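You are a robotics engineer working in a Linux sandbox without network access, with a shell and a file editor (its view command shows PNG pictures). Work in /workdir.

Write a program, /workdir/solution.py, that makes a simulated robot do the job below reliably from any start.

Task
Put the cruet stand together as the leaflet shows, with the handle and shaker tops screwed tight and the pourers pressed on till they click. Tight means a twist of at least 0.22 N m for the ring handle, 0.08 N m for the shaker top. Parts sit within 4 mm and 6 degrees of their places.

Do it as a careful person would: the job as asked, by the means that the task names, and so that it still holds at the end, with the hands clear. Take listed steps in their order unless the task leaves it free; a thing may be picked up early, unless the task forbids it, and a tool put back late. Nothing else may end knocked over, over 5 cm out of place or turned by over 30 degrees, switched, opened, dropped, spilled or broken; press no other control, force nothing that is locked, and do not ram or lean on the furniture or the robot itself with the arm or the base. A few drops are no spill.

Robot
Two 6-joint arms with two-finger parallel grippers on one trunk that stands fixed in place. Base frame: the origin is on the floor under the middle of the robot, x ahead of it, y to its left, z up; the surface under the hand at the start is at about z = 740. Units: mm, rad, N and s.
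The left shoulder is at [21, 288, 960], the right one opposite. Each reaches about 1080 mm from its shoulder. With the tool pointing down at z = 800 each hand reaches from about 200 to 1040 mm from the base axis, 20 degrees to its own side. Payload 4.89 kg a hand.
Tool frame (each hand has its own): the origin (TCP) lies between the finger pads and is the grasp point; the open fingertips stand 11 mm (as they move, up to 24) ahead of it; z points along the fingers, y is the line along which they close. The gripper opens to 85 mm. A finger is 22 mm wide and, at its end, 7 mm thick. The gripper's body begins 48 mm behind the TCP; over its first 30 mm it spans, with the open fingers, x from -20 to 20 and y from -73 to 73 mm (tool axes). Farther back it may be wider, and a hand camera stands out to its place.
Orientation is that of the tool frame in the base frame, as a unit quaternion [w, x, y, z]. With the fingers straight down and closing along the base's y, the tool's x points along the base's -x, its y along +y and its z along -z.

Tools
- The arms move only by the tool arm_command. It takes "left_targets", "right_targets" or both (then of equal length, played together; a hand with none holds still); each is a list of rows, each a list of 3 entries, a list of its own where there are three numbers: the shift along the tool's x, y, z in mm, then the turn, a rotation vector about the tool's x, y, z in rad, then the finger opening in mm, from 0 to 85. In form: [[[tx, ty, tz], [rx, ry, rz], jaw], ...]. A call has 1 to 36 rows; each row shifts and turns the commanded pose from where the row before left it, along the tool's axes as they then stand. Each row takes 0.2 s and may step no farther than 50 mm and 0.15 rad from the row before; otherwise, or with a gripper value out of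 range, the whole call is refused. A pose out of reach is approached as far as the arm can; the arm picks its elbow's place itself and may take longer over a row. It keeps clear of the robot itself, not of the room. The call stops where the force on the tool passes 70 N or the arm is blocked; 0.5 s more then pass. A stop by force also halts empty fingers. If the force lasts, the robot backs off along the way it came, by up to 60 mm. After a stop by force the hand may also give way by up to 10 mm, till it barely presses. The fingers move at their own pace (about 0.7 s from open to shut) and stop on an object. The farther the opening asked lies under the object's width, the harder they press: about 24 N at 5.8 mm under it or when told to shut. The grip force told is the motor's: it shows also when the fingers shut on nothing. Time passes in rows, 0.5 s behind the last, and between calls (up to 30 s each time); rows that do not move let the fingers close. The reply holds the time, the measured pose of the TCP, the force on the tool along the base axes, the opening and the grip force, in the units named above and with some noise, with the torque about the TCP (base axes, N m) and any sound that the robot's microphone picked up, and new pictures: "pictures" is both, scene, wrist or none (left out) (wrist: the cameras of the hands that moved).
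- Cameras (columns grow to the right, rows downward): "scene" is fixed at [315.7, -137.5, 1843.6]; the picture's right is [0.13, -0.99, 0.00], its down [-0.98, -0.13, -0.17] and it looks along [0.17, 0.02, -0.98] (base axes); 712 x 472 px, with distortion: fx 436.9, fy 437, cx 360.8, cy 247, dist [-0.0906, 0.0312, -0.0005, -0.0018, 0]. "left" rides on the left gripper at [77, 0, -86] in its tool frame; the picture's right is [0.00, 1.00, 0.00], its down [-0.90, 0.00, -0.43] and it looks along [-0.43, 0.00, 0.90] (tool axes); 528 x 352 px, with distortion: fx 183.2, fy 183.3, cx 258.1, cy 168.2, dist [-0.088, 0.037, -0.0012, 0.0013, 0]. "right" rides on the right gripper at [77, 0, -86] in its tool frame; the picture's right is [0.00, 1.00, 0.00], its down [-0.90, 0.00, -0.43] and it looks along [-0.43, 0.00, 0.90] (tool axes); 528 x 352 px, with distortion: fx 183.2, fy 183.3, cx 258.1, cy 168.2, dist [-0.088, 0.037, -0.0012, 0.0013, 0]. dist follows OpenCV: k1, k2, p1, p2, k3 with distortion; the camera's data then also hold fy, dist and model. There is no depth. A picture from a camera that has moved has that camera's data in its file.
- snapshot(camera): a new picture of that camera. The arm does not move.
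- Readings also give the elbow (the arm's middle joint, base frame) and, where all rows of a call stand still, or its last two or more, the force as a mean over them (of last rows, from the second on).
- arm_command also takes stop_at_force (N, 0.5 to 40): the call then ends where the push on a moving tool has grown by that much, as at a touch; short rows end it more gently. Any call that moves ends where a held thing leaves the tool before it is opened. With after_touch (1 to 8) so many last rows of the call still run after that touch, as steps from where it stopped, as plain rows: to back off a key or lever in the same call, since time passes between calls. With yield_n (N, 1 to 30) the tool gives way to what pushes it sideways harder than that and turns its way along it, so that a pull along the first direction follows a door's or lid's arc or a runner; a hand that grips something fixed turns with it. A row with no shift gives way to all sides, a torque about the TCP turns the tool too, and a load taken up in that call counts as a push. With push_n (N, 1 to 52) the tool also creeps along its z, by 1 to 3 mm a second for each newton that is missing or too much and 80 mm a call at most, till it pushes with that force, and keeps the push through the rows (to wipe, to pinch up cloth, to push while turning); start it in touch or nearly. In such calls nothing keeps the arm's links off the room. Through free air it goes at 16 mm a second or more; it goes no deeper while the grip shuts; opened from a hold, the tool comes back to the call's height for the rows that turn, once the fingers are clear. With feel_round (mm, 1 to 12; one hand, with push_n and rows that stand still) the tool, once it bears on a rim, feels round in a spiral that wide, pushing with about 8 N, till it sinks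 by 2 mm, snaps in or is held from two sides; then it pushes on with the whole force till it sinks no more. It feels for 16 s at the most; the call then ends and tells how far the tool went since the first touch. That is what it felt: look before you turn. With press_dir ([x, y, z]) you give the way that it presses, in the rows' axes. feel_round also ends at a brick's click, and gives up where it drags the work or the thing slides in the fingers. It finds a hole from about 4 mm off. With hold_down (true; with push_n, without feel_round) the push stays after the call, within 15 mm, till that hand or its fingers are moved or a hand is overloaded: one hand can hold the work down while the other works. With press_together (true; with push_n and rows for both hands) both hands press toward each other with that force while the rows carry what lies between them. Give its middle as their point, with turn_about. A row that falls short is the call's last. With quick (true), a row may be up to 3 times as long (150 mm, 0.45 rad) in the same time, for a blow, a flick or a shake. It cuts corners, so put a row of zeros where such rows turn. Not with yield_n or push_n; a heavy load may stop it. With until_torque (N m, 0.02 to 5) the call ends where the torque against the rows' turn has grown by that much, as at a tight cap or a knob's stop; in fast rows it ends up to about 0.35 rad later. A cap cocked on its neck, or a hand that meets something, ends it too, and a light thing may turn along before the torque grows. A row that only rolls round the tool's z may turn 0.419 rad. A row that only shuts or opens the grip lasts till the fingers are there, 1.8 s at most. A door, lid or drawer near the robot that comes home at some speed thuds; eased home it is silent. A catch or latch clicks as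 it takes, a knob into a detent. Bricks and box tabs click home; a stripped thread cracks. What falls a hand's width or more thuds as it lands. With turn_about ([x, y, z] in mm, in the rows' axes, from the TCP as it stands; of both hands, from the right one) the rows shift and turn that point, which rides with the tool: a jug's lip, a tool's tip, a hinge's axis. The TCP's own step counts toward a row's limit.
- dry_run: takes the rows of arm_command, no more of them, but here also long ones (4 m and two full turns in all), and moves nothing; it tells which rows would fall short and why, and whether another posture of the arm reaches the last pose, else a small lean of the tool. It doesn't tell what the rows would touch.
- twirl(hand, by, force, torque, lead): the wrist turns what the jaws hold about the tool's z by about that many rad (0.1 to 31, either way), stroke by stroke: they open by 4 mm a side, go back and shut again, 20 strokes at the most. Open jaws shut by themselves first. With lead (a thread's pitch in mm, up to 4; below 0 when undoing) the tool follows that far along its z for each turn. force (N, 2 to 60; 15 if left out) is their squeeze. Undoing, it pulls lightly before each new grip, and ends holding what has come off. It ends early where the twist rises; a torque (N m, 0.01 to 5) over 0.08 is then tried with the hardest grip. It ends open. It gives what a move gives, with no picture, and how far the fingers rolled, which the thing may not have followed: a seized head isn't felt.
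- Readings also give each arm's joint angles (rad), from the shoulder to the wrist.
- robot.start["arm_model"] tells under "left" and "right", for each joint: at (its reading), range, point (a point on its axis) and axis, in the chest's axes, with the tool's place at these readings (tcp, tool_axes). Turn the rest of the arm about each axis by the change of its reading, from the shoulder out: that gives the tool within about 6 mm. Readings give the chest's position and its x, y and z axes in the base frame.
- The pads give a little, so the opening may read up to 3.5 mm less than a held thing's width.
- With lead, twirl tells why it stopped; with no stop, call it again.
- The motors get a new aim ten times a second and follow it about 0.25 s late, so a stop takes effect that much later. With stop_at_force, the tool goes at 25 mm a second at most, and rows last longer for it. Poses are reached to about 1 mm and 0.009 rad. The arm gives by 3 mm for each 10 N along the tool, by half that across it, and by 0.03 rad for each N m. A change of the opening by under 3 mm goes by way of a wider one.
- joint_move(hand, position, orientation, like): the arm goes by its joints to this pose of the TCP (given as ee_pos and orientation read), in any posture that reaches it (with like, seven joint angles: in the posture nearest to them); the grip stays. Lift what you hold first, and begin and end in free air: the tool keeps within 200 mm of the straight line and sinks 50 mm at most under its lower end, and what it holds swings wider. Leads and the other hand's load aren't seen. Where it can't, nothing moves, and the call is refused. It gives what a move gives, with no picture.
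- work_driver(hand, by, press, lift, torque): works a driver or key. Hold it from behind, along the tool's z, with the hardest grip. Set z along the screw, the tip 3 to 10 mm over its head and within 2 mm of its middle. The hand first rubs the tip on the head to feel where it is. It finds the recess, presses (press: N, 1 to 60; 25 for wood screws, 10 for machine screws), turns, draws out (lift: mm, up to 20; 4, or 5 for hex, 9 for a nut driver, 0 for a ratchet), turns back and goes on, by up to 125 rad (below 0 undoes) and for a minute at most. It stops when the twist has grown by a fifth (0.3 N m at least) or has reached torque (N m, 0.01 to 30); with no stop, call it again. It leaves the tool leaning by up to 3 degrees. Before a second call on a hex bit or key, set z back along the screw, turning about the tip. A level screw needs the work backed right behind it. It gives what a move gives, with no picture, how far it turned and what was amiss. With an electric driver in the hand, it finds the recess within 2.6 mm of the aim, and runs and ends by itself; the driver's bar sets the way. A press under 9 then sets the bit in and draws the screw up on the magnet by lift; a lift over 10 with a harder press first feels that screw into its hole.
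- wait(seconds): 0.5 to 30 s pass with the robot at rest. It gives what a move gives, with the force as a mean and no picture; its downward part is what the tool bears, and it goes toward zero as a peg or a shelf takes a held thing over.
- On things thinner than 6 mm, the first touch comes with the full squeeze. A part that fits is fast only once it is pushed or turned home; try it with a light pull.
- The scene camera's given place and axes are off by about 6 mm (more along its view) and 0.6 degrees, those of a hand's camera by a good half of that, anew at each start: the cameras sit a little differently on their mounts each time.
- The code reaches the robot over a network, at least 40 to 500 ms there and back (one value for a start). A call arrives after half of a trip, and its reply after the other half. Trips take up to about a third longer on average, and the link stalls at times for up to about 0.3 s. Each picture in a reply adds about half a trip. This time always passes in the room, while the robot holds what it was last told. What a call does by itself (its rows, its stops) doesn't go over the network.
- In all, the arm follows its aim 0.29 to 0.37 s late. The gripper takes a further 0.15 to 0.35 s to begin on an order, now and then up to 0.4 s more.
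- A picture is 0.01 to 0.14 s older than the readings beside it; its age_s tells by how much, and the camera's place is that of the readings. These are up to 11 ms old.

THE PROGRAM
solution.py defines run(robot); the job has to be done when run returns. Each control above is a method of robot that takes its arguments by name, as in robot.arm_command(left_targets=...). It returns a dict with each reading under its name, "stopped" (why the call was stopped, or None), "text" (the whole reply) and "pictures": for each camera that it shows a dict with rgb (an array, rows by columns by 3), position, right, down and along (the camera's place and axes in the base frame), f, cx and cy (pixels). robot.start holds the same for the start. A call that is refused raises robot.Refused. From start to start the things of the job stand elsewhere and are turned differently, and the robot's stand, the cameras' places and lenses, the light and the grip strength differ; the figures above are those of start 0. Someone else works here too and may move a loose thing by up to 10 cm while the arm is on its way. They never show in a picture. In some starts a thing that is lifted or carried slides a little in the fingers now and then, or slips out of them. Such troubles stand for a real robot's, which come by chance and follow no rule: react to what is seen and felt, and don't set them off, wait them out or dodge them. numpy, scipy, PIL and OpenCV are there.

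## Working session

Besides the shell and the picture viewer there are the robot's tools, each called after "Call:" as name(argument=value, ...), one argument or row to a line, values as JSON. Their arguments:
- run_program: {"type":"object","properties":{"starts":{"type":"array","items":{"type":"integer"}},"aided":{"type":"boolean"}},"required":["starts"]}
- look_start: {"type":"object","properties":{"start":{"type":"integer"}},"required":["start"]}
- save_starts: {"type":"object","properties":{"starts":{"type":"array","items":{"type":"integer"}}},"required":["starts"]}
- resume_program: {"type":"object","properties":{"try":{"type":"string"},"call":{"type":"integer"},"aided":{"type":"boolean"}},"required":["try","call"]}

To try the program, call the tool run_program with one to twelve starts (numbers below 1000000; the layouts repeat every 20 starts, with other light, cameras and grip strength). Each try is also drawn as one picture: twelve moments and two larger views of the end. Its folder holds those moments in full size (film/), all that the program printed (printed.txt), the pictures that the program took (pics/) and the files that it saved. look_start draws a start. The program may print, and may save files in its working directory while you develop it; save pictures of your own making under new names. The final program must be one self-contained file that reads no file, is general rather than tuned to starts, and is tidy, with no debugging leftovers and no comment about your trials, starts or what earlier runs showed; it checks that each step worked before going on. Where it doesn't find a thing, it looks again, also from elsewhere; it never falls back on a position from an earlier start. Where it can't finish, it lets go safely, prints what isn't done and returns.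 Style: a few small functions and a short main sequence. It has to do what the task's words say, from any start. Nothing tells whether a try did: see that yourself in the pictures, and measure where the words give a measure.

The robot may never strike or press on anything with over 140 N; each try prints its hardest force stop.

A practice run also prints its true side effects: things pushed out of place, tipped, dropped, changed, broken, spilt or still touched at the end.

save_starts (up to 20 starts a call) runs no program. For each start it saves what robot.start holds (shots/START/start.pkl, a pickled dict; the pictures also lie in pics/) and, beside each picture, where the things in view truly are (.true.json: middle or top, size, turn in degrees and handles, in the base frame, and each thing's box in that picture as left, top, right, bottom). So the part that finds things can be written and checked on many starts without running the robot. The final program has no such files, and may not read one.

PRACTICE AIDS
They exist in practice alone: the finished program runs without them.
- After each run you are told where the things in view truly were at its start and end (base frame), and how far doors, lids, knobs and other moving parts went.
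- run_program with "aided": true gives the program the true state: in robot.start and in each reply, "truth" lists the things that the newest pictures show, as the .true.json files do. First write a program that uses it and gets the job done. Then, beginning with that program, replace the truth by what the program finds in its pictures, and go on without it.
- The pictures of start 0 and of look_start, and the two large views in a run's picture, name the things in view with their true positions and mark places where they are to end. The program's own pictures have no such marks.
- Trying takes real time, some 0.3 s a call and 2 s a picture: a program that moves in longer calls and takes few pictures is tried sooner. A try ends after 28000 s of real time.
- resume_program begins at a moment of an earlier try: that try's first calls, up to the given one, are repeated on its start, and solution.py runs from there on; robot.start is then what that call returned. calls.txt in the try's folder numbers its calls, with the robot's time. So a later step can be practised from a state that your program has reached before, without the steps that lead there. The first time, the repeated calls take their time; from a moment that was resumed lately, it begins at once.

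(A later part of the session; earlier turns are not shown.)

```bash
cd /workdir; cat src/10_head.py src/20_shapes.py src/25_arm.py
```

```text
"""Puts the cruet stand together as its leaflet shows.

The hand cameras are calibrated on the leaflet, the parts are found by fitting their outlines to several
pictures, and each part is then picked, checked in the hand, lowered by feel, fastened and checked in its place.
Lengths are in mm, angles in rad, forces in N; a pose is a 4 x 4 matrix.
"""
from contextlib import suppress
from dataclasses import dataclass
from functools import lru_cache
from itertools import combinations, islice, product

import cv2
import numpy as np
from scipy.optimize import least_squares
from scipy.spatial.transform import Rotation

TABLE = 740.0
MAT = 9.0
X, Y, Z = np.eye(3)
DEG = np.pi / 180


class Trouble(Exception):
    """A step did not go as planned."""


# ---------------------------------------------------------------------------------------------- poses

def turn(vector):
    return Rotation.from_rotvec(vector).as_matrix()


def turn_vector(axes):
    return Rotation.from_matrix(axes).as_rotvec()


def pose(place=(0, 0, 0), axes=np.eye(3)):
    T = np.eye(4)
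    T[:3, :3], T[:3, 3] = axes, place
    return T


def spin(angle):
    return pose(axes=turn(Z * angle))


def shifted(T, by):
    return pose(T[:3, 3] + by, T[:3, :3])


def apply(T, points):
    return (np.reshape(points, (-1, 3)) @ T[:3, :3].T + T[:3, 3]).reshape(np.shape(points))


def inverse(T):
    return pose(-T[:3, 3] @ T[:3, :3], T[:3, :3].T)


def length(v):
    return np.sqrt(np.einsum("...i,...i", v, v))


def unit(v):
    return v / np.maximum(length(v), 1e-9)[..., None]


def wrap(angle):
    return (angle + np.pi) % (2 * np.pi) - np.pi


def swing(a, b):
    """The turn vector of the least turn that takes direction a to direction b."""
    across = np.cross(a, b)
    return unit(across) * np.arctan2(length(across), a @ b)


def lean_of(T):
    return length(swing(Z, T[:3, 2]))


def upright(T, about):
    return pose(apply(T, about), turn(swing(T[:3, 2], Z)) @ T[:3, :3]) @ pose(-about)


def standing(T, place):
    """The upright pose at a place with the heading of T."""
    return pose(place, upright(T, 0 * Z)[:3, :3])


def angle_between(A, B):
    return length(turn_vector(A[:3, :3].T @ B[:3, :3]))
# --------------------------------------------------------------------------------------------- shapes

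class Lathe:
    """A solid of revolution, given by its section as (radius, height) corners, counter-clockwise."""
    CELL = 0.25

    def __init__(self, section, place=(0, 0, 0), axes=np.eye(3)):
        self.T = pose(place, axes)
        a = np.array(section, float)
        side = np.roll(a, -1, 0) - a
        normal = unit(side[:, ::-1] * [1, -1])
        real = a[:, 0] + a[:, 0] + side[:, 0] > 0
        self.low, self.high = np.array([0, a[:, 1].min() - 8]), a.max(0) + 8
        cells = np.stack(np.meshgrid(*map(np.arange, self.low, self.high + 1, [self.CELL] * 2), indexing="ij"), -1)
        to = cells[:, :, None] - a[real]
        along = np.clip((to * side[real]).sum(-1) / length(side[real]) ** 2, 0, 1)
        inside = cv2.fillPoly(np.zeros(cells.shape[:2], np.uint8),
                              [np.int32((a - self.low)[:, ::-1] / self.CELL)], 1)
        self.field = length(to - along[..., None] * side[real]).min(-1) * (1 - 2.0 * inside)
        self.flanks = np.array([[*(a[i] + side[i] * (k + 0.5) / n), *normal[i]] for i in np.flatnonzero(real)
                                for n in [int(length(side[i]) / 3) + 1] for k in range(n) if abs(normal[i, 0]) > 0.05])
        corners = []
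        for (r, z), before, after in zip(a, np.roll(normal, 1, 0), normal):
            t = np.linspace(0, 2 * np.pi, max(14, int(r * 1.8)), endpoint=False) + z
            out = np.c_[np.cos(t), np.sin(t), 0 * t]
            if r > 0:
                corners.append([out * r + Z * z, np.cross(Z, out)] + [out * n[0] + Z * n[1] for n in (before, after)])
        self.corners = [np.concatenate(c) for c in zip(*corners)]

    def distance(self, points):
        r, z = np.sqrt(points[..., 0] ** 2 + points[..., 1] ** 2), points[..., 2]
        near_r, near_z = np.minimum(r, self.high[0]), np.minimum(np.maximum(z, self.low[1]), self.high[1])
        near = self.field[np.int32(near_r / self.CELL + 0.5), np.int32((near_z - self.low[1]) / self.CELL + 0.5)]
        beyond = np.sqrt((r - near_r) ** 2 + (z - near_z) ** 2)
        return np.where(beyond > 0, np.sqrt((near - 8) ** 2 + (beyond + 8) ** 2), near)

    def grazing(self, eye):
        """Points where the eye's rays graze the flanks, and the normals there."""
        r, z, nr, nz = self.flanks.T
        cosine = (r - nz * (eye[2] - z) / nr) / max(np.hypot(*eye[:2]), 1e-6)
        r, z, nr, nz, cosine = (np.tile(v[abs(cosine) < 0.98], 2) for v in (r, z, nr, nz, cosine))
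        t = np.arctan2(eye[1], eye[0]) + np.arccos(cosine) * np.repeat([1, -1], len(r) // 2)
        return np.c_[r * np.cos(t), r * np.sin(t), z], np.c_[nr * np.cos(t), nr * np.sin(t), nz]


class Slab:
    """A plate with rounded corners, about the middle of its underside."""

    def __init__(self, size, rounding=0.5, place=(0, 0, 0), axes=np.eye(3)):
        self.T = pose(place, axes)
        self.core, self.rounding, self.height = np.array(size[:2]) / 2 - rounding, rounding, size[2]
        rim, out = [], []
        for quarter in range(4):
            t = (quarter + np.linspace(0, 1, int(rounding / 2) + 2)) * np.pi / 2
            a, b = (self.core * np.sign([np.cos(u), np.sin(u)]) for u in t.mean() + [0, np.pi / 2])
            n = int(length(b - a) / 4) + 2
            normals = np.c_[np.cos(t), np.sin(t)][list(range(1, len(t) - 1)) + [-1] * n]
            rim += list(np.vstack([np.tile(a, (len(t) - 2, 1)), np.linspace(a, b, n)]) + rounding * normals)
            out += list(normals)
        rim, out = np.pad(rim, ((0, 0), (0, 1))), np.pad(out, ((0, 0), (0, 1)))
        up = np.tile(Z, (len(rim), 1))
        self.corners = [np.vstack(pair) for pair in
                        ((rim, rim + Z * self.height), [np.cross(Z, out)] * 2, (-up, out), (out, up))]

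    def distance(self, points):
        def box(a, b):
            return np.sqrt(np.maximum(a, 0) ** 2 + np.maximum(b, 0) ** 2) + np.minimum(np.maximum(a, b), 0)

        side = box(abs(points[..., 0]) - self.core[0], abs(points[..., 1]) - self.core[1]) - self.rounding
        return box(side, abs(points[..., 2] - self.height / 2) - self.height / 2)

    def grazing(self, eye):
        return np.zeros((0, 3)), np.zeros((0, 3))


class Shape:
    """A union of solids, with the headings and leans (degrees) to try it in and how sharp its edges look."""

    def __init__(self, *solids, headings=(0,), falls=(), sharpness=0.6):
        self.solids, self.headings, self.falls, self.sharpness = solids, headings, falls, sharpness
        self.points = np.vstack([apply(s.T, s.corners[0]) for s in solids])
        self.middle = (self.points.min(0) + self.points.max(0)) / 2
        self.half = self.points.max(0) - self.middle
        self.reach = length(self.points - self.middle).max()
        self.height, self.girth = self.points[:, 2].max(), length(self.points[:, :2]).max()

    def distance(self, points):
        return np.min([s.distance(apply(inverse(s.T), points)) for s in self.solids], 0)

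    def edges(self, eye):
        """Points on the edges that face the eye, and the outward direction across each edge as it is seen."""
        points, normals = [], []
        for solid in self.solids:
            local = apply(inverse(solid.T), eye)
            p, tangent, before, after = solid.corners
            facing = np.array([((local - p) * n).sum(1) > 0 for n in (before, after)])
            sharp = (before * after).sum(1) < 0.7
            convex = (np.cross(before, after) * tangent).sum(1) < 0
            keep = np.where(facing[0] == facing[1], facing[0] & sharp, convex)
            across = unit(np.cross(tangent, local - p))
            across *= np.where((across * (before + after)).sum(1) < 0, -1, 1)[:, None]
            graze, normal = solid.grazing(local)
            points.append(apply(solid.T, np.vstack([p[keep], graze])))
            normals.append(np.vstack([across[keep], normal]) @ solid.T[:3, :3].T)
        return np.vstack(points), np.vstack(normals)


def tube(inner, outer, low, high, x=0.0, y=0.0):
    return Lathe([(inner, low), (outer, low), (outer, high), (inner, high)], (x, y, 0))


def torus(radius, thickness, place, axes=np.eye(3)):
    t = np.arange(10) * np.pi / 5
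    return Lathe(np.c_[radius + thickness * np.cos(t), thickness * np.sin(t)], place, axes)


def cup(inner, outer, height):
    return Lathe([(0, 0), (outer, 0), (outer, height), (inner, height), (inner, 4), (0, 4)])


def post(x, y, thick, thin, height):
    return Lathe([(0, DECK), (thick, DECK), (thick, SHELF), (thin, SHELF), (thin, height), (0, height)], (x, y, 0))


# The stand, in the frame of its base: x along it, y toward the back, z up from the table.
DECK, SHELF = 20.0, 48.0
BAR_Y, BACK_Y, POT_Y, SHAKER_Y = -3.3, 24.3, -29.8, -26.0
POST_X, CRUET_X, SHAKER_X = 94.0, 52.0, 66.0

BASE = Shape(Slab((205.5, 125, DECK - 0.8), 20), post(0, BACK_Y, 6.5, 2.9, 153),
             *[post(s * POST_X, BAR_Y, 5, 2.5, 56.5) for s in (-1, 1)],
             *[torus(28.8, 1.3, (s * CRUET_X, BACK_Y, DECK + 0.8)) for s in (-1, 1)],
             headings=range(0, 360, 10))
GALLERY = Shape(Slab((176, 4, 8), place=(0, BAR_Y, 0)), Slab((4, 19, 8), place=(0, BAR_Y + 11, 0)),
                tube(4.2, 8.5, 0, 10, 0, BACK_Y), tube(22.2, 25, 0, 8, 0, POT_Y),
                *[tube(*size, s * x, y) for s in (-1, 1) for size, x, y in (
                    ((3.7, 7, 0, 10), POST_X, BAR_Y), ((24.2, 27, 0, 8), CRUET_X, BACK_Y),
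                    ((18.2, 21, 0, 8), SHAKER_X, SHAKER_Y))], headings=range(0, 360, 8), sharpness=0.53)
COASTER = Shape(tube(0, 26.5, 0, 9), falls=(15,), sharpness=0.53)
STEM = Shape(tube(3.7, 9, 0, 85), falls=(90,))
HANDLE = Shape(Lathe([(0, 0), (12, 0), (12, 11), (10, 15), (6, 18), (0, 19)]),
               torus(19, 3, (0, 0, 34), turn(X * np.pi / 2)), headings=range(0, 180, 20), falls=(102,), sharpness=0.5)
POT = Shape(cup(17.5, 21, 54), falls=(22, 90, 180))
LINER = Shape(cup(13.5, 16.5, 64), falls=(22, 90, 180))
LID = Shape(Lathe([(0, 8), (17.3, 8), (17.3, 0), (21, 0), (21, 12), (14, 15), (5, 16.5), (7, 24.5), (4, 28), (0, 28)]),
            falls=(20, 100, 135))
SHAKER = Shape(Lathe([(0, 0), (17, 0), (17, 62), (14.2, 62), (14.2, 70), (11, 70), (11, 4), (0, 4)]),
               falls=(22, 90, 180))
TOP = Shape(Lathe([(0, 8), (14.8, 8), (14.8, 0), (17.5, 0), (17.5, 11), (13, 13.3), (7, 14.6), (0, 15)]),
            falls=(20, 90, 180), sharpness=0.5)
CRUET = Shape(Lathe([(0, 0), (23, 0), (23, 60), (22.3, 65), (20.5, 70), (18, 75), (14.8, 80), (12, 85), (12, 90),
                     (9, 90), (9, 102), (6.5, 102), (6.5, 80), (0, 80)]), falls=(22, 90))
POURER = Shape(Lathe([(0, 10), (9.8, 10), (9.8, 0), (13.5, 0), (13.5, 14), (4, 17), (2.5, 40), (0, 40)]),
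               falls=(20, 90, 108))
BOARD = Shape(Slab((280, 230, MAT), 15), headings=range(0, 180, 5), sharpness=0.72)


@dataclass(eq=False)
class Thing:
    """Something in the room, with its pose once that is known."""
    name: str
    shape: Shape
    colour: str = None
    T: np.ndarray = None

    @property
    def middle(self):
        return apply(self.T, self.shape.middle)

    @property
    def points(self):
        return apply(self.T, self.shape.points)

    @property
    def bounds(self):
        spread = abs(self.T[:3, :3]) @ self.shape.half
        return self.middle - spread, self.middle + spread

    def distance(self, points):
        return self.shape.distance(apply(inverse(self.T), points))


def clearance(things, points, limit=60.0):
    """How far each point is from the things, up to a limit."""
    free = np.zeros(points.shape[:-1]) + limit
    x, y, z = np.moveaxis(points, -1, 0)
    for thing in things:
        low, high = thing.bounds
        near = (z < high[2] + free) & (x > low[0] - free) & (x < high[0] + free) & (y > low[1] - free) \
            & (y < high[1] + free) | (free < 0)
        if near.any():
            free[near] = np.minimum(free[near], thing.distance(points[near]))
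    return free


# ---------------------------------------------------------------------------------- the hand and the arm

DOWN = np.diag([-1.0, 1.0, -1.0])


def tip_reach(opening):
    """How far the fingertips stand ahead of the tool's origin."""
    return np.interp(opening, [0, 18, 30, 44, 60, 85], [24.2, 24, 23.5, 22, 19, 11])


def beads(a, b, radius, widths=(0,)):
    """Rows of balls (x, y, z, radius) from a to b, side by side along x."""
    n = int(length(np.subtract(b, a)) / radius / 1.2) + 2
    return [[*(p + X * x), radius] for p in np.linspace(a, b, n) for x in widths]


@lru_cache(None)
def hand_balls(opening):
    """The gripper as balls in the tool frame, and the same for its camera and the box opposite that."""
    y, tip = opening / 2, tip_reach(opening)
    knee = (0, np.interp(opening, [0, 85], [55, 63]), np.interp(opening, [0, 85], [-64, -87]))
    finger = np.array(
        beads((0, y + 3.5, tip - 3), (0, y + 3.5, tip - 36), 3.6, (-8, -2.7, 2.7, 8))
        + beads((0, y + 8, tip - 14), (0, y + 10, tip - 38), 4.5, (-3.5, 3.5))
        + beads((0, y + 7.5, tip - 45), (0, 13, -77), 6.5, (-13, 0, 13))
        + beads((0, y + 12, tip - 45), (0, y + 24, tip - 51), 7, (-7, 7))
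        + beads((0, y + 24, tip - 51), knee, 7, (-7, 7)) + beads(knee, (0, 31, -83), 8, (-6, 6)))
    rim = [[28 * np.cos(t), 28 * np.sin(t), -110, 10.5] for t in np.arange(16) * np.pi / 8]
    palm = (beads((0, -14, -56), (0, 14, -56), 8, (-12, 0, 12)) + beads((0, -20, -72), (0, 20, -72), 14, (-7, 7))
            + beads((0, -26, -92), (0, 26, -92), 15, (-6, 6)) + rim + beads((0, 0, -135), (0, 0, -250), 40))
    box = beads((-43, -13, -88), (-43, 13, -88), 6.5, (-6.5, 6.5)) + beads((-43, -7, -104), (-43, 7, -104), 15)
    camera = [[83, 0, -100, 21]] + beads((68, 0, -108), (40, 0, -122), 8)
    return np.vstack([finger, finger * [1, -1, 1, 1], palm]), np.array(box + camera)


def shoulder(sign):
    return np.array([60, sign * 420, 960])


def wrist_axes(place, way, sign):
    """The axes of the elbow and of the middle wrist joint for a tool at a place that points a given way."""
    out = (place - 242 * way - shoulder(sign))[:2]
    heading = np.arctan2(out[1], out[0]) + sign * np.arcsin(134 / max(length(out), 134))
    left = np.array([-np.sin(heading), np.cos(heading), 0])
    return left, unit(np.cross(way, left))


def aimed(place, way, roll, sign):
    """The pose of a tool whose last joint stands at a given roll."""
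    axis = wrist_axes(place, way, sign)[1]
    return pose(place, np.c_[-axis, np.cross(axis, way), way]) @ spin(roll)


def rolled(T, roll, sign):
    return aimed(T[:3, 3], T[:3, 2], roll, sign)


def roll_of(T, sign):
    axis = wrist_axes(T[:3, 3], T[:3, 2], sign)[1]
    return np.arctan2(axis @ T[:3, 1], -axis @ T[:3, 0])


def arm_balls(T, sign):
    """The wrist and forearm as balls for a pose of the tool, or None where that arm does not reach it."""
    left, axis = wrist_axes(T[:3, 3], T[:3, 2], sign)
    start, wrist = shoulder(sign), apply(T, -242 * Z)
    end = wrist - 100 * axis + sign * 134 * left
    reach = length(end - start)
    if length((wrist - start)[:2]) < 290 or not 250 < reach < 806 or abs(roll_of(T, sign)) > 2.82 \
            or abs(T[:3, 2] @ left) > 0.85 or T[2, 2] > -0.2:
        return None
    along = (reach ** 2 + 425 ** 2 - 392 ** 2) / (2 * reach)
    way = unit(end - start)
    elbow = start + along * way + np.sqrt(425 ** 2 - along ** 2) * np.cross(way, left)
    joints = [wrist, wrist - 50 * axis, wrist - 100 * axis, wrist - 100 * axis + sign * 67 * left]
    return np.c_[np.vstack([joints, np.linspace(end, elbow, 7)]), np.full(11, 58)]


def path(A, B, sign, step):
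    """Poses from A, not included, to B that a row can take and that keep the last joint within its range."""
    a, b = (np.r_[T[:3, 3], swing(-Z, T[:3, 2]), roll_of(T, sign)] for T in (A, B))
    count = int(length((b - a)[:3]) / step) + 1
    while True:
        poses = [aimed(v[:3], -turn(v[3:6])[:, 2], v[6], sign) for v in np.linspace(a, b, count + 1)]
        most = max(map(angle_between, poses, poses[1:]))
        if most < 0.145:
            return poses[1:]
        count = int(count * most / 0.14) + 1
        if count > 150:
            raise Trouble("the wrist cannot turn that way")
```

```bash
cd /workdir; cat src/30_views.py src/40_calib.py
```

```text
# ------------------------------------------------------------------------------------------- pictures

WOOD = np.array([186, 146, 96])
# Redness, yellowness and brightness of each colour once the table is scaled to WOOD, and how much they vary.
COLOURS = {
    "wood": ((0.22, 0.48, 4.9), (0.06, 0.13, 0.6)), "slate": ((0, 0.01, 4.8), (0.04, 0.05, 0.35)),
    "marble": ((0.04, 0.1, 5.4), (0.05, 0.07, 0.3)), "steel": ((0.04, 0.08, 5), (0.07, 0.12, 0.6)),
    "cork": ((0.26, 0.54, 5.1), (0.04, 0.06, 0.3)), "walnut": ((0.27, 0.56, 4.45), (0.08, 0.13, 0.35)),
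    "white": ((0.07, 0.12, 5.2), (0.06, 0.1, 0.35)), "black": ((0.08, 0.12, 3.7), (0.13, 0.25, 0.6)),
    "red": ((0.8, 0.55, 4.45), (0.25, 0.25, 0.5)), "green": ((-0.25, 0.47, 4.5), (0.16, 0.22, 0.5)),
    "yellow": ((0.25, 1.3, 4.8), (0.12, 0.45, 0.6)), "blue": ((0.05, -0.6, 4.2), (0.2, 0.45, 0.6))}


def read(image, pixels):
    """The image's values at pixels of any shape."""
    flat = np.float32(pixels.reshape(-1, 2))
    rows = np.resize(flat, (len(flat) // 256 + 1, 256, 2))
    values = cv2.remap(image, rows, None, cv2.INTER_LINEAR, borderMode=cv2.BORDER_REPLICATE)
    return values.reshape(-1, *image.shape[2:])[:len(flat)].reshape(pixels.shape[:-1] + image.shape[2:])


def blur(image, sigma):
    return cv2.GaussianBlur(image, (0, 0), sigma)


def likeness(tints, colour):
    """From 1 where a tint is that colour down to 0."""
    mean, spread = COLOURS[colour]
    return 1 / (1 + (length((tints - mean) / spread) / 1.5) ** 4)


def edge_field(lab):
    """Edge strength from 0 to 1 times the cosine and sine of twice the direction across the edge."""
    dx, dy = (cv2.Sobel(lab, -1, *order, scale=1 / 8) * np.float32([1, 1.3, 1.3]) for order in ((1, 0), (0, 1)))
    field = np.dstack([(dx * dx - dy * dy).sum(2), 2 * (dx * dy).sum(2)]) / (0.035 * lab[..., :1] + 1.5) ** 2
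    return field / (1 + length(field))[..., None]


class View:
    """A picture from a hand camera, with the tool's pose, the camera's mount on it and its colour gains."""

    def __init__(self, picture, tool, opening, mount, gain=1.0):
        self.picture, self.tool, self.opening = picture, tool, opening
        self.rgb, self.warp = picture["rgb"], np.array(picture["dist"], float)
        self.lens = np.array([[picture["f"], 0, picture["cx"]], [0, picture["fy"], picture["cy"]], [0, 0, 1]])
        self.lab = blur(cv2.cvtColor(np.float32(self.rgb / 255), cv2.COLOR_RGB2Lab), 0.6)
        red, green, blue = np.log(np.float32(self.rgb * gain + 12)).transpose(2, 0, 1)
        self.tint = np.dstack([red - green, (red + green) / 2 - blue, (red + green + blue) / 3])
        self.T = tool @ mount
        self.eye = self.T[:3, 3]
        self.open = self.mask(opening)
        self.field = edge_field(self.lab) * self.open[..., None]

    def project(self, points):
        p = np.float32(self.T[:3, :3].T @ points.reshape(-1, 3).T - (self.eye @ self.T[:3, :3])[:, None])
        x, y = np.minimum(np.maximum(p[:2] / np.maximum(p[2], 1e-3), -2.5), 2.5)
        (k1, k2, p1, p2), ((fx, _, cx), (_, fy, cy)) = self.warp[:4].tolist(), self.lens[:2].tolist()
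        r = x * x + y * y
        grow = 1 + r * (k1 + k2 * r) + 2 * (p1 * y + p2 * x)
        pixels = np.stack([(x * grow + p2 * r) * fx + cx, (y * grow + p1 * r) * fy + cy], -1)
        return pixels.reshape(points.shape[:-1] + (2,))

    def rays(self, pixels):
        """Directions in the camera's own axes."""
        flat = cv2.undistortPointsIter(np.float64(pixels).reshape(-1, 1, 2), self.lens, self.warp, None, None,
                                       (cv2.TERM_CRITERIA_COUNT, 12, 0))[:, 0]
        return unit(np.c_[flat, np.ones(len(flat))])

    def cover(self, mask, points):
        """Clears the part of a mask that the points span."""
        points = points[unit(points - self.eye) @ self.T[:3, 2] > 0.1]
        if len(points):
            cv2.fillConvexPoly(mask, cv2.convexHull(np.int32(np.rint(self.project(points)))), 0)

    def mask(self, opening):
        """One where the picture shows the room, zero on the gripper and along the border."""
        mask = np.pad(np.ones(np.subtract(self.rgb.shape[:2], 6), np.uint8), 3)
        balls = hand_balls(round(opening))[0]
        t = np.arange(12)[:, None] * np.pi / 6
        for middle, radius in zip(apply(self.tool, balls[:, :3]), balls[:, 3]):
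            ray = unit(middle - self.eye)
            side = unit(np.cross(ray, self.T[:3, 0]))
            if ray @ self.T[:3, 2] > 0.2:
                self.cover(mask, middle + (radius * 1.1 + 1) * (side * np.cos(t) + np.cross(ray, side) * np.sin(t)))
        return mask

    def shows(self, points):
        return read(self.open, self.project(points)) > 0

    def pixel_size(self, points):
        return length(points - self.eye) / self.lens[0, 0]

    def edge_code(self, points, across):
        """What the edge field holds on a full-strength edge that runs through each point."""
        along = np.cross(across, unit(points - self.eye))
        x, y = unit(self.project(points + along) - self.project(points - along)).T
        return np.c_[y * y - x * x, -2 * x * y]


SIGHT = np.r_[1.5:20:1.5, 20:60:2.5, 60:150:4]


def seen_edges(shape, T, view, others=(), most=1500):
    """The edges of a shape that a view shows, not counting those hidden by itself or by other things."""
    eye = apply(inverse(T), view.eye)
    points, across = shape.edges(eye)
    free = np.flatnonzero(view.shows(apply(T, points)))
    free = free[::len(free) // most + 1]
    points, across = points[free], across[free]
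    lines = (points + 0.4 * across)[:, None] + unit(eye - points)[:, None] * SIGHT[SIGHT < 2 * shape.reach, None]
    free = shape.distance(lines).min(1) > -0.15
    points, across = apply(T, points[free]), across[free] @ T[:3, :3].T
    lines = points[:, None] + unit(view.eye - points)[:, None] * SIGHT[1:, None]
    free = clearance(others, lines, 1.0).min(1) > -0.15
    return points[free], across[free]


def contrast(view, points, across, offsets):
    """How strongly the colour changes across edges, from 0 to 1, at offsets given in pixels."""
    step = across * view.pixel_size(points)[:, None]
    middle = view.project(points)
    pixels = middle[:, None] + (view.project(points + step) - middle)[:, None] * offsets[:, None]
    half = (view.project(points + step * 0.6) - middle)[:, None]
    a, b = read(view.lab, pixels - half), read(view.lab, pixels + half)
    change = length((a - b) * [1, 1.3, 1.3]) / (0.02 * (a[..., 0] + b[..., 0]) + 2)
    return change / (1 + change)


def fit(shape, T, views, others=(), slack=(5, 5, 5, 0.1, 0.1, 0.1), reaches=(3, 2, 1.3, 1), frame=None):
    """Moves a pose till the shape's edges lie on those in the views. The slack tells how freely it may move along
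    and turn about the axes of a frame; without one, those of the room at the shape's middle."""
    free = np.kron(np.eye(2), np.eye(3) if frame is None else frame[:3, :3]) * slack
    offsets, moved = np.arange(-7, 7.1, 0.5), np.zeros(6)
    for reach in reaches:
        middle, rows, strength = apply(T, shape.middle) if frame is None else frame[:3, 3], [], []
        for view in views:
            points, across = seen_edges(shape, T, view, others)
            rows.append(np.c_[across, np.cross(points - middle, across)] @ free / view.pixel_size(points)[:, None])
            strength.append(contrast(view, points, across, offsets))
        rows, strength = np.vstack(rows), np.vstack(strength)
        left, centre, right = strength[:, :-2], strength[:, 1:-1], strength[:, 2:]
        peak = (centre >= left) & (centre > right)
        where = offsets[1:-1] + peak * 0.25 * (left - right) / np.minimum(left - 2 * centre + right, -1e-6)
        step = np.zeros(6)
        for _ in range(6):
            belief = peak * centre ** 2 * np.exp(-0.5 * ((where - (rows @ step)[:, None]) / reach) ** 2)
            weight = belief.sum(1) / (belief.sum(1) + 0.1)
            aim = (belief * where).sum(1) / (belief.sum(1) + 1e-9)
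            pull = rows.T * weight * 0.3 / reach ** 2
            step = np.linalg.solve(pull @ rows + np.eye(6), pull @ aim - moved)
        moved += step
        change = free @ step
        T = pose(middle + change[:3], turn(change[3:])) @ pose(-middle) @ T
    return T
# ---------------------------------------------------------------------------- calibrating, and the room

def match_features(views):
    """For every feature that two views share: the views' numbers and the rays in the cameras' axes."""
    sift, found, pairs = cv2.SIFT_create(contrastThreshold=0.015, enable_precise_upscale=True), [], []
    for view in views:
        grey = cv2.cvtColor(view.rgb, cv2.COLOR_RGB2GRAY)
        keys = [k for k in sift.detect(grey, cv2.erode(view.open, np.ones((15, 15)))) if k.size < 7]
        if len(keys) > 5:
            keys, looks = sift.compute(grey, keys)
            found.append((views.index(view), view.rays([k.pt for k in keys]), looks))
    for (a, rays_a, looks_a), (b, rays_b, looks_b) in combinations(found, 2):
        for best, second in cv2.BFMatcher().knnMatch(looks_a, looks_b, k=2):
            if best.distance < 0.72 * second.distance:
                pairs.append((a, b, rays_a[best.queryIdx], rays_b[best.trainIdx]))
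    if len(pairs) < 100:
        raise Trouble("the pictures show too little to calibrate a camera")
    return [np.array(column) for column in zip(*pairs)]


PADS = Shape(*[Slab((22, 37.5, 7), 1, (0, y, -7.75), turn(X * np.pi / 2)) for y in (49.5, -42.5)])
PAD_MIDDLE = (0.17, -0.7)


def find_pads(views, mount):
    """Where the point between the open finger pads lies in the camera's frame."""
    views = [View(view.picture, np.eye(4), view.opening, mount) for view in views[:5]]
    for view in views:
        view.open[:] = 0
        view.open[:int(view.project(np.array([11, 46, -20]))[1])] = 1
    T = fit(PADS, np.eye(4), views, slack=(5, 5, 5, 0, 0, 0), reaches=(3, 2, 1.3, 1, 0.7, 0.7))
    return apply(inverse(mount), T[:3, 3])


def calibrate(views, told):
    """The camera mount with which the rays of shared features meet, and the points where they meet."""
    a, b, ray_a, ray_b = match_features(views)
    tools = np.array([view.tool for view in views])
    share = (np.bincount(a * len(views) + b)[a * len(views) + b] / 25 + 1) ** -0.5

    def mount(x):
        return told @ pose(x[:3], turn(x[3:] * DEG))

    def crossings(x):
        T = tools @ mount(x)
        u, v = (np.einsum("nij,nj->ni", T[k, :3, :3], ray) for k, ray in ((a, ray_a), (b, ray_b)))
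        gap, normal = T[b, :3, 3] - T[a, :3, 3], np.cross(u, v)
        miss = (gap * normal).sum(1) / np.hypot(length(np.cross(gap, u)), length(np.cross(gap, v)))
        depth = (np.cross(gap, v) * normal).sum(1) / length(normal) ** 2
        return miss * views[0].lens[0, 0], T[a, :3, 3] + u * depth[:, None], length(normal)

    def errors(x, scale, pads):
        anchor = [] if pads is None else (apply(mount(x), pads)[1:] - PAD_MIDDLE) / 0.15
        return np.r_[np.arctan(crossings(x)[0] / scale) * share * scale / 0.2, x / np.repeat([4, 0.3], 3), anchor]

    x = np.zeros(6)
    for scale in (2, 0.7, 0.3):
        pads = find_pads(views, mount(x)) if scale < 0.5 else None
        x = least_squares(errors, x, args=(scale, pads)).x
    miss, points, angle = crossings(x)
    return mount(x), points[(abs(miss) < 0.6) & (angle > 0.15)]


def find_leaflet(points):
    """The leaflet is the steep plane on which most features lie; its stand is taken as part of it."""
    points = points[(points[:, 2] > TABLE + 25) & (points[:, 2] < TABLE + 300)]
    trios = points[np.random.default_rng(0).integers(len(points), size=(400, 3))]
    normals = unit(np.cross(trios[:, 1] - trios[:, 0], trios[:, 2] - trios[:, 0]))
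    on = abs(points @ normals.T - (trios[:, 0] * normals).sum(1)) < 4
    points = points[on[:, np.argmax(on.sum(0) * (abs(normals[:, 2]) < 0.8) * length(normals))]]
    normal = np.linalg.svd(points - points.mean(0), full_matrices=False)[2][2]
    normal *= -np.sign(normal[0])
    along = unit(np.cross(Z, normal))
    up = np.cross(normal, along)
    low, high = np.percentile(points @ along, [0.5, 99.5])
    foot = points.mean(0) + along * ((low + high) / 2 - points.mean(0) @ along)
    foot += up * (TABLE - foot[2]) / up[2]
    shape = Shape(Slab((high - low + 60, 320, 120), 1, (0, 145, -118)))
    return Thing("leaflet", shape, T=pose(foot, np.c_[along, up, normal]))




def floor_grid(low, high, step, z):
    return np.stack(np.meshgrid(*map(np.arange, low, high, [step] * 2), [z], indexing="ij"), -1)[:, :, 0]


def colour_gain(views):
    """The gains that bring the table, the yellower half of what lies below the camera, to its usual colour."""
    grid = floor_grid((300, -350), (950, 550), 10, TABLE)
    seen = np.vstack([read(view.rgb, view.project(grid))[view.shows(grid) & (length(grid - view.eye) < 500)]
                      for view in views])
    yellow = (seen[:, 0] + 12.0) / (seen[:, 2] + 12.0)
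    return WOOD / np.median(seen[yellow > np.median(yellow)], 0)


def floor_map(views, grid, value):
    """The mean over the views of value(view, pixels) on a grid in the room; near views count most."""
    total, weights = 0, 0.03
    for view in views:
        pixels = view.project(grid)
        weight = read(view.open, pixels) * (250 / np.maximum(length(grid - view.eye), 200)) ** 3
        total, weights = total + weight * value(view, pixels), weights + weight
    return total / weights


def find_table(views):
    """The lowest and the highest x and y of the table top."""
    grid = floor_grid((150, -900), (1300, 1000), 5, TABLE)
    wood = floor_map(views, grid, lambda view, pixels: likeness(read(view.tint, pixels), "wood")) > 0.5
    x, y = grid[wood.sum(1) > 25, 0, 0], grid[0, wood.sum(0) > 25, 1]
    return np.array([[x.min(), y.min()], [x.max(), y.max()]])
```

```bash
cd /workdir; cat src/45_find.py src/50_plan.py
```

```text
# -------------------------------------------------------------------------------------- finding things

def nearest_views(views, point, count):
    useful = [view for view in views if view.shows(point[None])[0] and 110 < length(view.eye - point) < 650]
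    return sorted(useful, key=lambda view: length(view.eye - point))[:count]


def rests(shape, fallen):
    """Turns in which a shape may be at rest: standing, or else leaning or lying."""
    if fallen:
        return [turn(Z * heading) @ turn(X * lean * DEG) for lean in shape.falls
                for heading in np.linspace(0, 2 * np.pi, 8 if lean < 45 else 18 if lean < 180 else 1, endpoint=False)]
    return [turn(Z * heading * DEG) for heading in shape.headings]


def likely_spots(thing, views, fields, grid, allowed, heights):
    """The places where a thing's colour and edges that belong to nothing else come together, best first."""
    size = max(thing.shape.girth / 3, 6) / length(grid[1, 0] - grid[0, 0])
    colour = sum(floor_map(views, grid + Z * z, lambda view, pixels: likeness(read(view.tint, pixels), thing.colour))
                 for z in heights)
    edges = sum(floor_map(views, grid + Z * z, lambda view, pixels: length(read(fields[view], pixels)))
                for z in heights)
    hope = blur(colour * allowed, size) * blur(edges * allowed, 1.5 * size) ** (0 if thing.shape in (BOARD, BASE) else 2)
    peaks = (hope == cv2.dilate(hope, np.ones((7, 7)))) & allowed & (hope > 0)
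    return grid[peaks][np.argsort(-hope[peaks])]


def scan(shape, turns, spot, views, fields):
    """Tries a shape in each turn at many places round a spot; gives the best score and pose of each turn."""
    step = np.clip(shape.girth / 15, 2.5, 6)
    soft = [blur(fields[view], step / 2.2) for view in views]
    shifts = np.vstack([floor_grid((-7 * step,) * 2, (7.1 * step,) * 2, step, z).reshape(-1, 3)
                        for z in ((0, MAT) if step < 4 else (MAT / 2,))])
    for axes in turns:
        T = pose([*(spot - axes @ shape.middle)[:2], spot[2] - (shape.points @ axes[2]).min()], axes)
        score = np.zeros(len(shifts))
        for view, field in zip(views, soft):
            points, across = seen_edges(shape, T, view, most=80)
            values = read(field, view.project(points + shifts[:, None])) * view.edge_code(points, across)
            score += values.sum((1, 2)) / (len(points) + 8) / max(len(views), 2.5)
        yield score.max(), shifted(T, shifts[score.argmax()])


def merit(thing, T, views, others, fields=None):
    """About one where the views show a thing's edges and colour at a pose, and how many edges they can show."""
    edge, colour = [], []
    for view in views:
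        points, across = seen_edges(thing.shape, T, view, others)
        field = view.field if fields is None else fields[view]
        edge += list((read(field, view.project(points)) * view.edge_code(points, across)).sum(1))
        inner = points - across * 2.5 * view.pixel_size(points)[:, None]
        colour += list(likeness(read(view.tint, view.project(inner)), thing.colour))
    count = len(edge) + 10
    return sum(edge) / count / thing.shape.sharpness * min(1.0, sum(colour) / count / 0.35) ** 0.5, len(edge)


def flipped(shape, T):
    return T @ pose(shape.middle, turn(X * np.pi)) @ pose(-shape.middle)


def hollowness(shape, T, views):
    """Above zero where near views show the mouth of a cup as darker than its rim, as a closed end is not."""
    t = np.arange(24) * np.pi / 12
    mouth, ring = apply(T, Z * shape.height), np.c_[np.cos(t), np.sin(t), 0 * t] @ T[:3, :3].T
    total = 0.0
    for view in views:
        if unit(view.eye - mouth) @ T[:3, 2] > 0.4 and view.shows(mouth[None])[0] and view.pixel_size(mouth) < 1.4:
            rim, inside = (np.median(read(view.tint, view.project(mouth + radius * ring))[:, 2])
                           for radius in (shape.girth - 2, shape.girth / 2.5))
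            total += rim - inside - 0.38
    return total


def right_way_round(thing, T, views, others):
    """A fitted pose, or the same end for end where the views speak for that."""
    shape = thing.shape
    if shape not in (POT, LINER) and (lean_of(T) < 1 or shape in (STEM, COASTER, GALLERY)):
        return T
    other = fit(shape, flipped(shape, T), views, others)
    if shape in (POT, LINER):
        return other if hollowness(shape, other, views) > hollowness(shape, T, views) else T
    return max(T, other, key=lambda T: merit(thing, T, views, others)[0])


def explain(fields, things):
    """Takes the edges of these things out of the views' edge fields."""
    for view in fields:
        keep = np.ones_like(view.open)
        for thing in things:
            if thing.colour is None:
                view.cover(keep, thing.points)
            else:
                for pixel in np.int32(np.rint(view.project(seen_edges(thing.shape, thing.T, view)[0]))):
                    cv2.circle(keep, pixel, 2, 0, -1)
        fields[view] = fields[view] * keep[..., None]


def could_rest(points, others):
    """Whether a thing with these points neither floats nor sticks in the table or in another thing."""
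    low, gaps = points[:, 2].min() - TABLE, clearance(others, points, 10.0)
    return low > -8 and (low < MAT + 8 or gaps.min() < 5) and np.mean(gaps < -2) < 0.05


def search(thing, views, others, fields, area, level=TABLE):
    """The best merit and pose for a thing that rests at about a level within an area."""
    shape, grid, best = thing.shape, floor_grid(*area, 5, level), (0.0, None)
    solid = [other for other in others if other.shape is not BOARD or shape is BOARD]
    allowed = clearance(solid, grid + 12 * Z, 10.0) > 0
    if level > TABLE:
        allowed &= clearance(solid, grid, 30.0) < 30
    for fallen in (False, True)[:1 + bool(shape.falls)]:
        turns, tried = rests(shape, fallen), []
        heights = [12] if fallen or shape.girth > 50 else np.arange(10, shape.height + 5, 25)
        spots = likely_spots(thing, views, fields, grid, allowed, heights)[:3 + 60 // (len(turns) + 2)]
        for spot in spots:
            found = scan(shape, turns, spot, nearest_views(views, spot + 15 * Z, 4), fields)
            tried += sorted(found, key=lambda pair: -pair[0])[:3]
        last = [thing.T] * (thing.T is not None and not fallen)
        for T in last + [T for _, T in sorted(tried, key=lambda pair: -pair[0])[:5]]:
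            near = nearest_views(views, apply(T, shape.middle), 5)
            T = fit(shape, T, near, others, (6, 6, 4, 0.15, 0.15, 0.1), (3, 2, 2, 1.3, 1)) if near else T
            if could_rest(apply(T, shape.points), solid):
                worth = merit(thing, T, near, others, fields)[0] * (1 - 0.08 * min(lean_of(T), 2))
                best = max(best, (worth, T), key=lambda pair: pair[0])
            if best[0] > 0.85:
                return best
    return best


# ----------------------------------------------------------------------------------------------- grips

@dataclass
class Grip:
    """A way to hold a part: the tool's pose in the part's frame, the width held, how much it is disliked,
    and in how many even turns about the part's axis it can be had."""
    T: np.ndarray
    width: float
    cost: float = 0.0
    spins: int = 24


def grip_at(frame, width, tilt, depth):
    """Holds the frame's origin this deep behind the fingertips, tilted about the line of closing."""
    return frame @ pose(axes=turn(Y * tilt * DEG) @ DOWN) @ pose(Z * (depth - tip_reach(width)))


def band_grips(width, top, heights, tilts=(0, 12, 25, 45, 60, 72), spins=24):
    """Grips across a round band that ends at a height, with the lowest corner of the fingers at given heights."""
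    grips = []
    for (rank, height), tilt in product(enumerate(heights), sorted({s * t for t in tilts for s in (-1, 1)})):
        cos, sin = np.cos(tilt * DEG), max(abs(np.sin(tilt * DEG)), 1e-6)
        for depth in (8, 4)[:1 + (abs(tilt) > 30)]:
            middle = height + depth * cos + 11 * sin
            held = min(top, middle + min(27 / cos, 11 / sin)) - middle + min(depth / cos, 11 / sin)
            if held > 4:
                cost = abs(tilt) / 50 + 5 / held + 0.1 * rank + 0.2 * (depth < 8)
                grips.append(Grip(grip_at(pose(Z * middle), width, tilt, depth), width, cost, spins))
    return grips


def side_grips(width, height, spins=24):
    """Grips for a part that lies or is upside down, which serve only to lay it elsewhere."""
    return [Grip(grip_at(pose(Z * height), width, side * tilt, depth), width, 0.3 * (depth < 7), spins)
            for tilt in (90, 110, 135, 150) for side in (-1, 1) for depth in (7, 3)]


def gallery_grips():
    """One finger in the pot's ring and one in a cruet's, so that each bears on its ring with both edges."""
    grips = []
    for side, flip, tilt in product((-1, 1), (0, np.pi), (0, -6, 6, -12, 12, -16, 16)):
        along = unit(np.array([side * CRUET_X, BACK_Y - POT_Y, 0]))
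        frame = pose([0, POT_Y, 6.5] + 36.3 * along, np.c_[np.cross(along, Z), along, Z]) @ spin(flip)
        grips.append(Grip(grip_at(frame, 34, tilt, 4.5 - abs(tilt) / 10), 34, abs(tilt) / 50, 1))
    return grips


GRIPS = {
    COASTER: band_grips(53, 9, [3.2], (0, 8)), GALLERY: gallery_grips(), STEM: band_grips(18, 85, [62, 35]),
    HANDLE: band_grips(24, 11, [2], (0, 12, 25), 2) + [
        Grip(grip_at(pose(Z * 28) @ spin(np.pi / 2), 44, tilt, depth), 44, 2.5 - depth / 4, 2)
        for tilt in (-74, -66, 66, 74) for depth in (0.5, 1.5, 2.5, 3.5)],
    POT: band_grips(42, 54, [39, 15]), LINER: band_grips(33, 64, [52, 22]),
    LID: band_grips(14, 28, [18], (0, 12)) + band_grips(42, 12, [2], (12, 25, 45, 60, 72)),
    SHAKER: band_grips(34, 62, [42, 22]), TOP: band_grips(35, 11, [2]), CRUET: band_grips(46, 60, [42, 32]),
    POURER: band_grips(27, 14, [2])}
SIDE_GRIPS = {STEM: side_grips(18, 42), HANDLE: side_grips(24, 6, 2), POT: side_grips(42, 20), LID: side_grips(42, 5),
              LINER: side_grips(33, 25), SHAKER: side_grips(34, 25), TOP: side_grips(35, 5), CRUET: side_grips(46, 35),
              POURER: side_grips(27, 7)}


def least_gaps(things, balls):
    """For each thing, its least gap to any of the balls, up to 20."""
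    points, radii = np.asfortranarray(balls[:, :3]), balls[:, 3].copy()
    low, high = (points - radii[:, None]).min(0) - 20, (points + radii[:, None]).max(0) + 20
    return np.array([(clearance([thing], points, radii + 20) - radii).min() for thing in things
                     if (thing.bounds[0] < high).all() and (thing.bounds[1] > low).all()] + [20])


def placed_balls(T, opening, sign, rise=0.0):
    """The balls of hand and arm as the hand goes straight up from a pose, or None where that is out of reach."""
    arm = [arm_balls(shifted(T, Z * z), sign) for z in (0, rise)]
    if arm[0] is None or arm[1] is None:
        return None
    balls = np.vstack(hand_balls(round(opening)))
    balls = np.c_[apply(T, balls[:, :3]), balls[:, 3] + 2 * (balls[:, 3] > 6)]
    return np.vstack([balls + [0, 0, z, 0] for z in np.arange(0, rise + 60 if rise else 1, 14)] + arm)


def risk(T, opening, sign, things, rise=0.0):
    """How near hand and arm come to the things: infinite where they would touch one or do not reach."""
    balls = placed_balls(T, opening, sign, rise)
    if balls is None or (balls[:, 2] - balls[:, 3]).min() < TABLE:
        return np.inf
    gaps = least_gaps(things, balls)
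    return np.inf if gaps.min() < 0.3 else np.exp(-gaps / 4).sum()


def rise_clear(part, T, hold):
    """How far a hand must go up from holding a part at a pose for its fingertips to be over the part."""
    return apply(T, part.shape.points)[:, 2].max() - apply(T @ hold, 24 * Z)[2] + 20


@dataclass
class Plan:
    """Which hand takes a part, how, how far open, and in what attitude and at what heading it sets it down."""
    hand: object
    grip: Grip
    hold: np.ndarray
    opening: float
    attitude: np.ndarray
    twist: float = 0.0


def strain(T, sign):
    """A dislike for poses at the end of the arm's reach or of the wrist's roll."""
    return (length((apply(T, -242 * Z) - shoulder(sign))[:2]) / 900) ** 4 + 0.02 * roll_of(T, sign) ** 2


def best_pick(part, grip, sign, things):
    """The cost, the hold and the opening of the safest way to take a part with a grip."""
    options, ground = [(np.inf, None, None)], [thing for thing in things if thing.colour in ("wood", "slate")]
    for angle in np.linspace(0, 2 * np.pi, grip.spins, endpoint=False):
        hold = spin(angle) @ grip.T
        T = part.T @ hold
        if T[2, 2] < -0.45 and risk(T, grip.width, sign, ground) < np.inf:
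            for spare in (16, 9):
                cost = risk(T, grip.width + spare, sign, things + [part], rise_clear(part, part.T, hold))
                options.append((cost + strain(T, sign), hold, grip.width + spare))
                if cost < 1.5:
                    break
    return min(options, key=lambda option: option[0])


def laid(part, hold):
    """The pose over a spot in which a held part lies on its side with the fingers level."""
    lean = lean_of(part.T) if 1.2 < lean_of(part.T) < 2.5 else np.pi / 2
    axes = min((turn(hold[:3, 1] * side * lean) for side in (-1, 1)), key=lambda axes: axes[2] @ hold[:3, 2])
    return pose([*-(axes @ part.shape.middle)[:2], -(part.shape.points @ axes[2]).min()], axes)


def best_twist(plan, seat, things, drop, free=True):
    """The cost and the heading of the safest way to lower a part by some way to a seat."""
    options = []
    for twist in np.arange(24 if free else 1) * np.pi / 12:
        T, sign = seat @ spin(twist) @ plan.attitude @ plan.hold, plan.hand.sign
        options.append((risk(T, plan.grip.width + 9, sign, things, drop) + strain(T, sign), twist))
    return min(options)


def plan_move(part, seat, hands, things, drop, grips, lay=False, free=True):
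    """The best plan to stand or lay a part on a seat with one of the grips, or None; free is to any heading."""
    best, least = None, np.inf
    for grip, hand in product(sorted(grips, key=lambda grip: grip.cost), hands):
        cost = grip.cost + hand.shyness + 0.3 * sum((old.hand is hand) + (old.grip is grip) for old in part.tried)
        if cost + 0.8 < least:
            picking, hold, opening = best_pick(part, grip, hand.sign, things)
            if cost + picking + 0.3 < least:
                plan = Plan(hand, grip, hold, opening, laid(part, hold) if lay else np.eye(4))
                placing, plan.twist = best_twist(plan, seat, things, drop, free)
                if cost + picking + placing < least:
                    best, least = plan, cost + picking + placing
    return best
```

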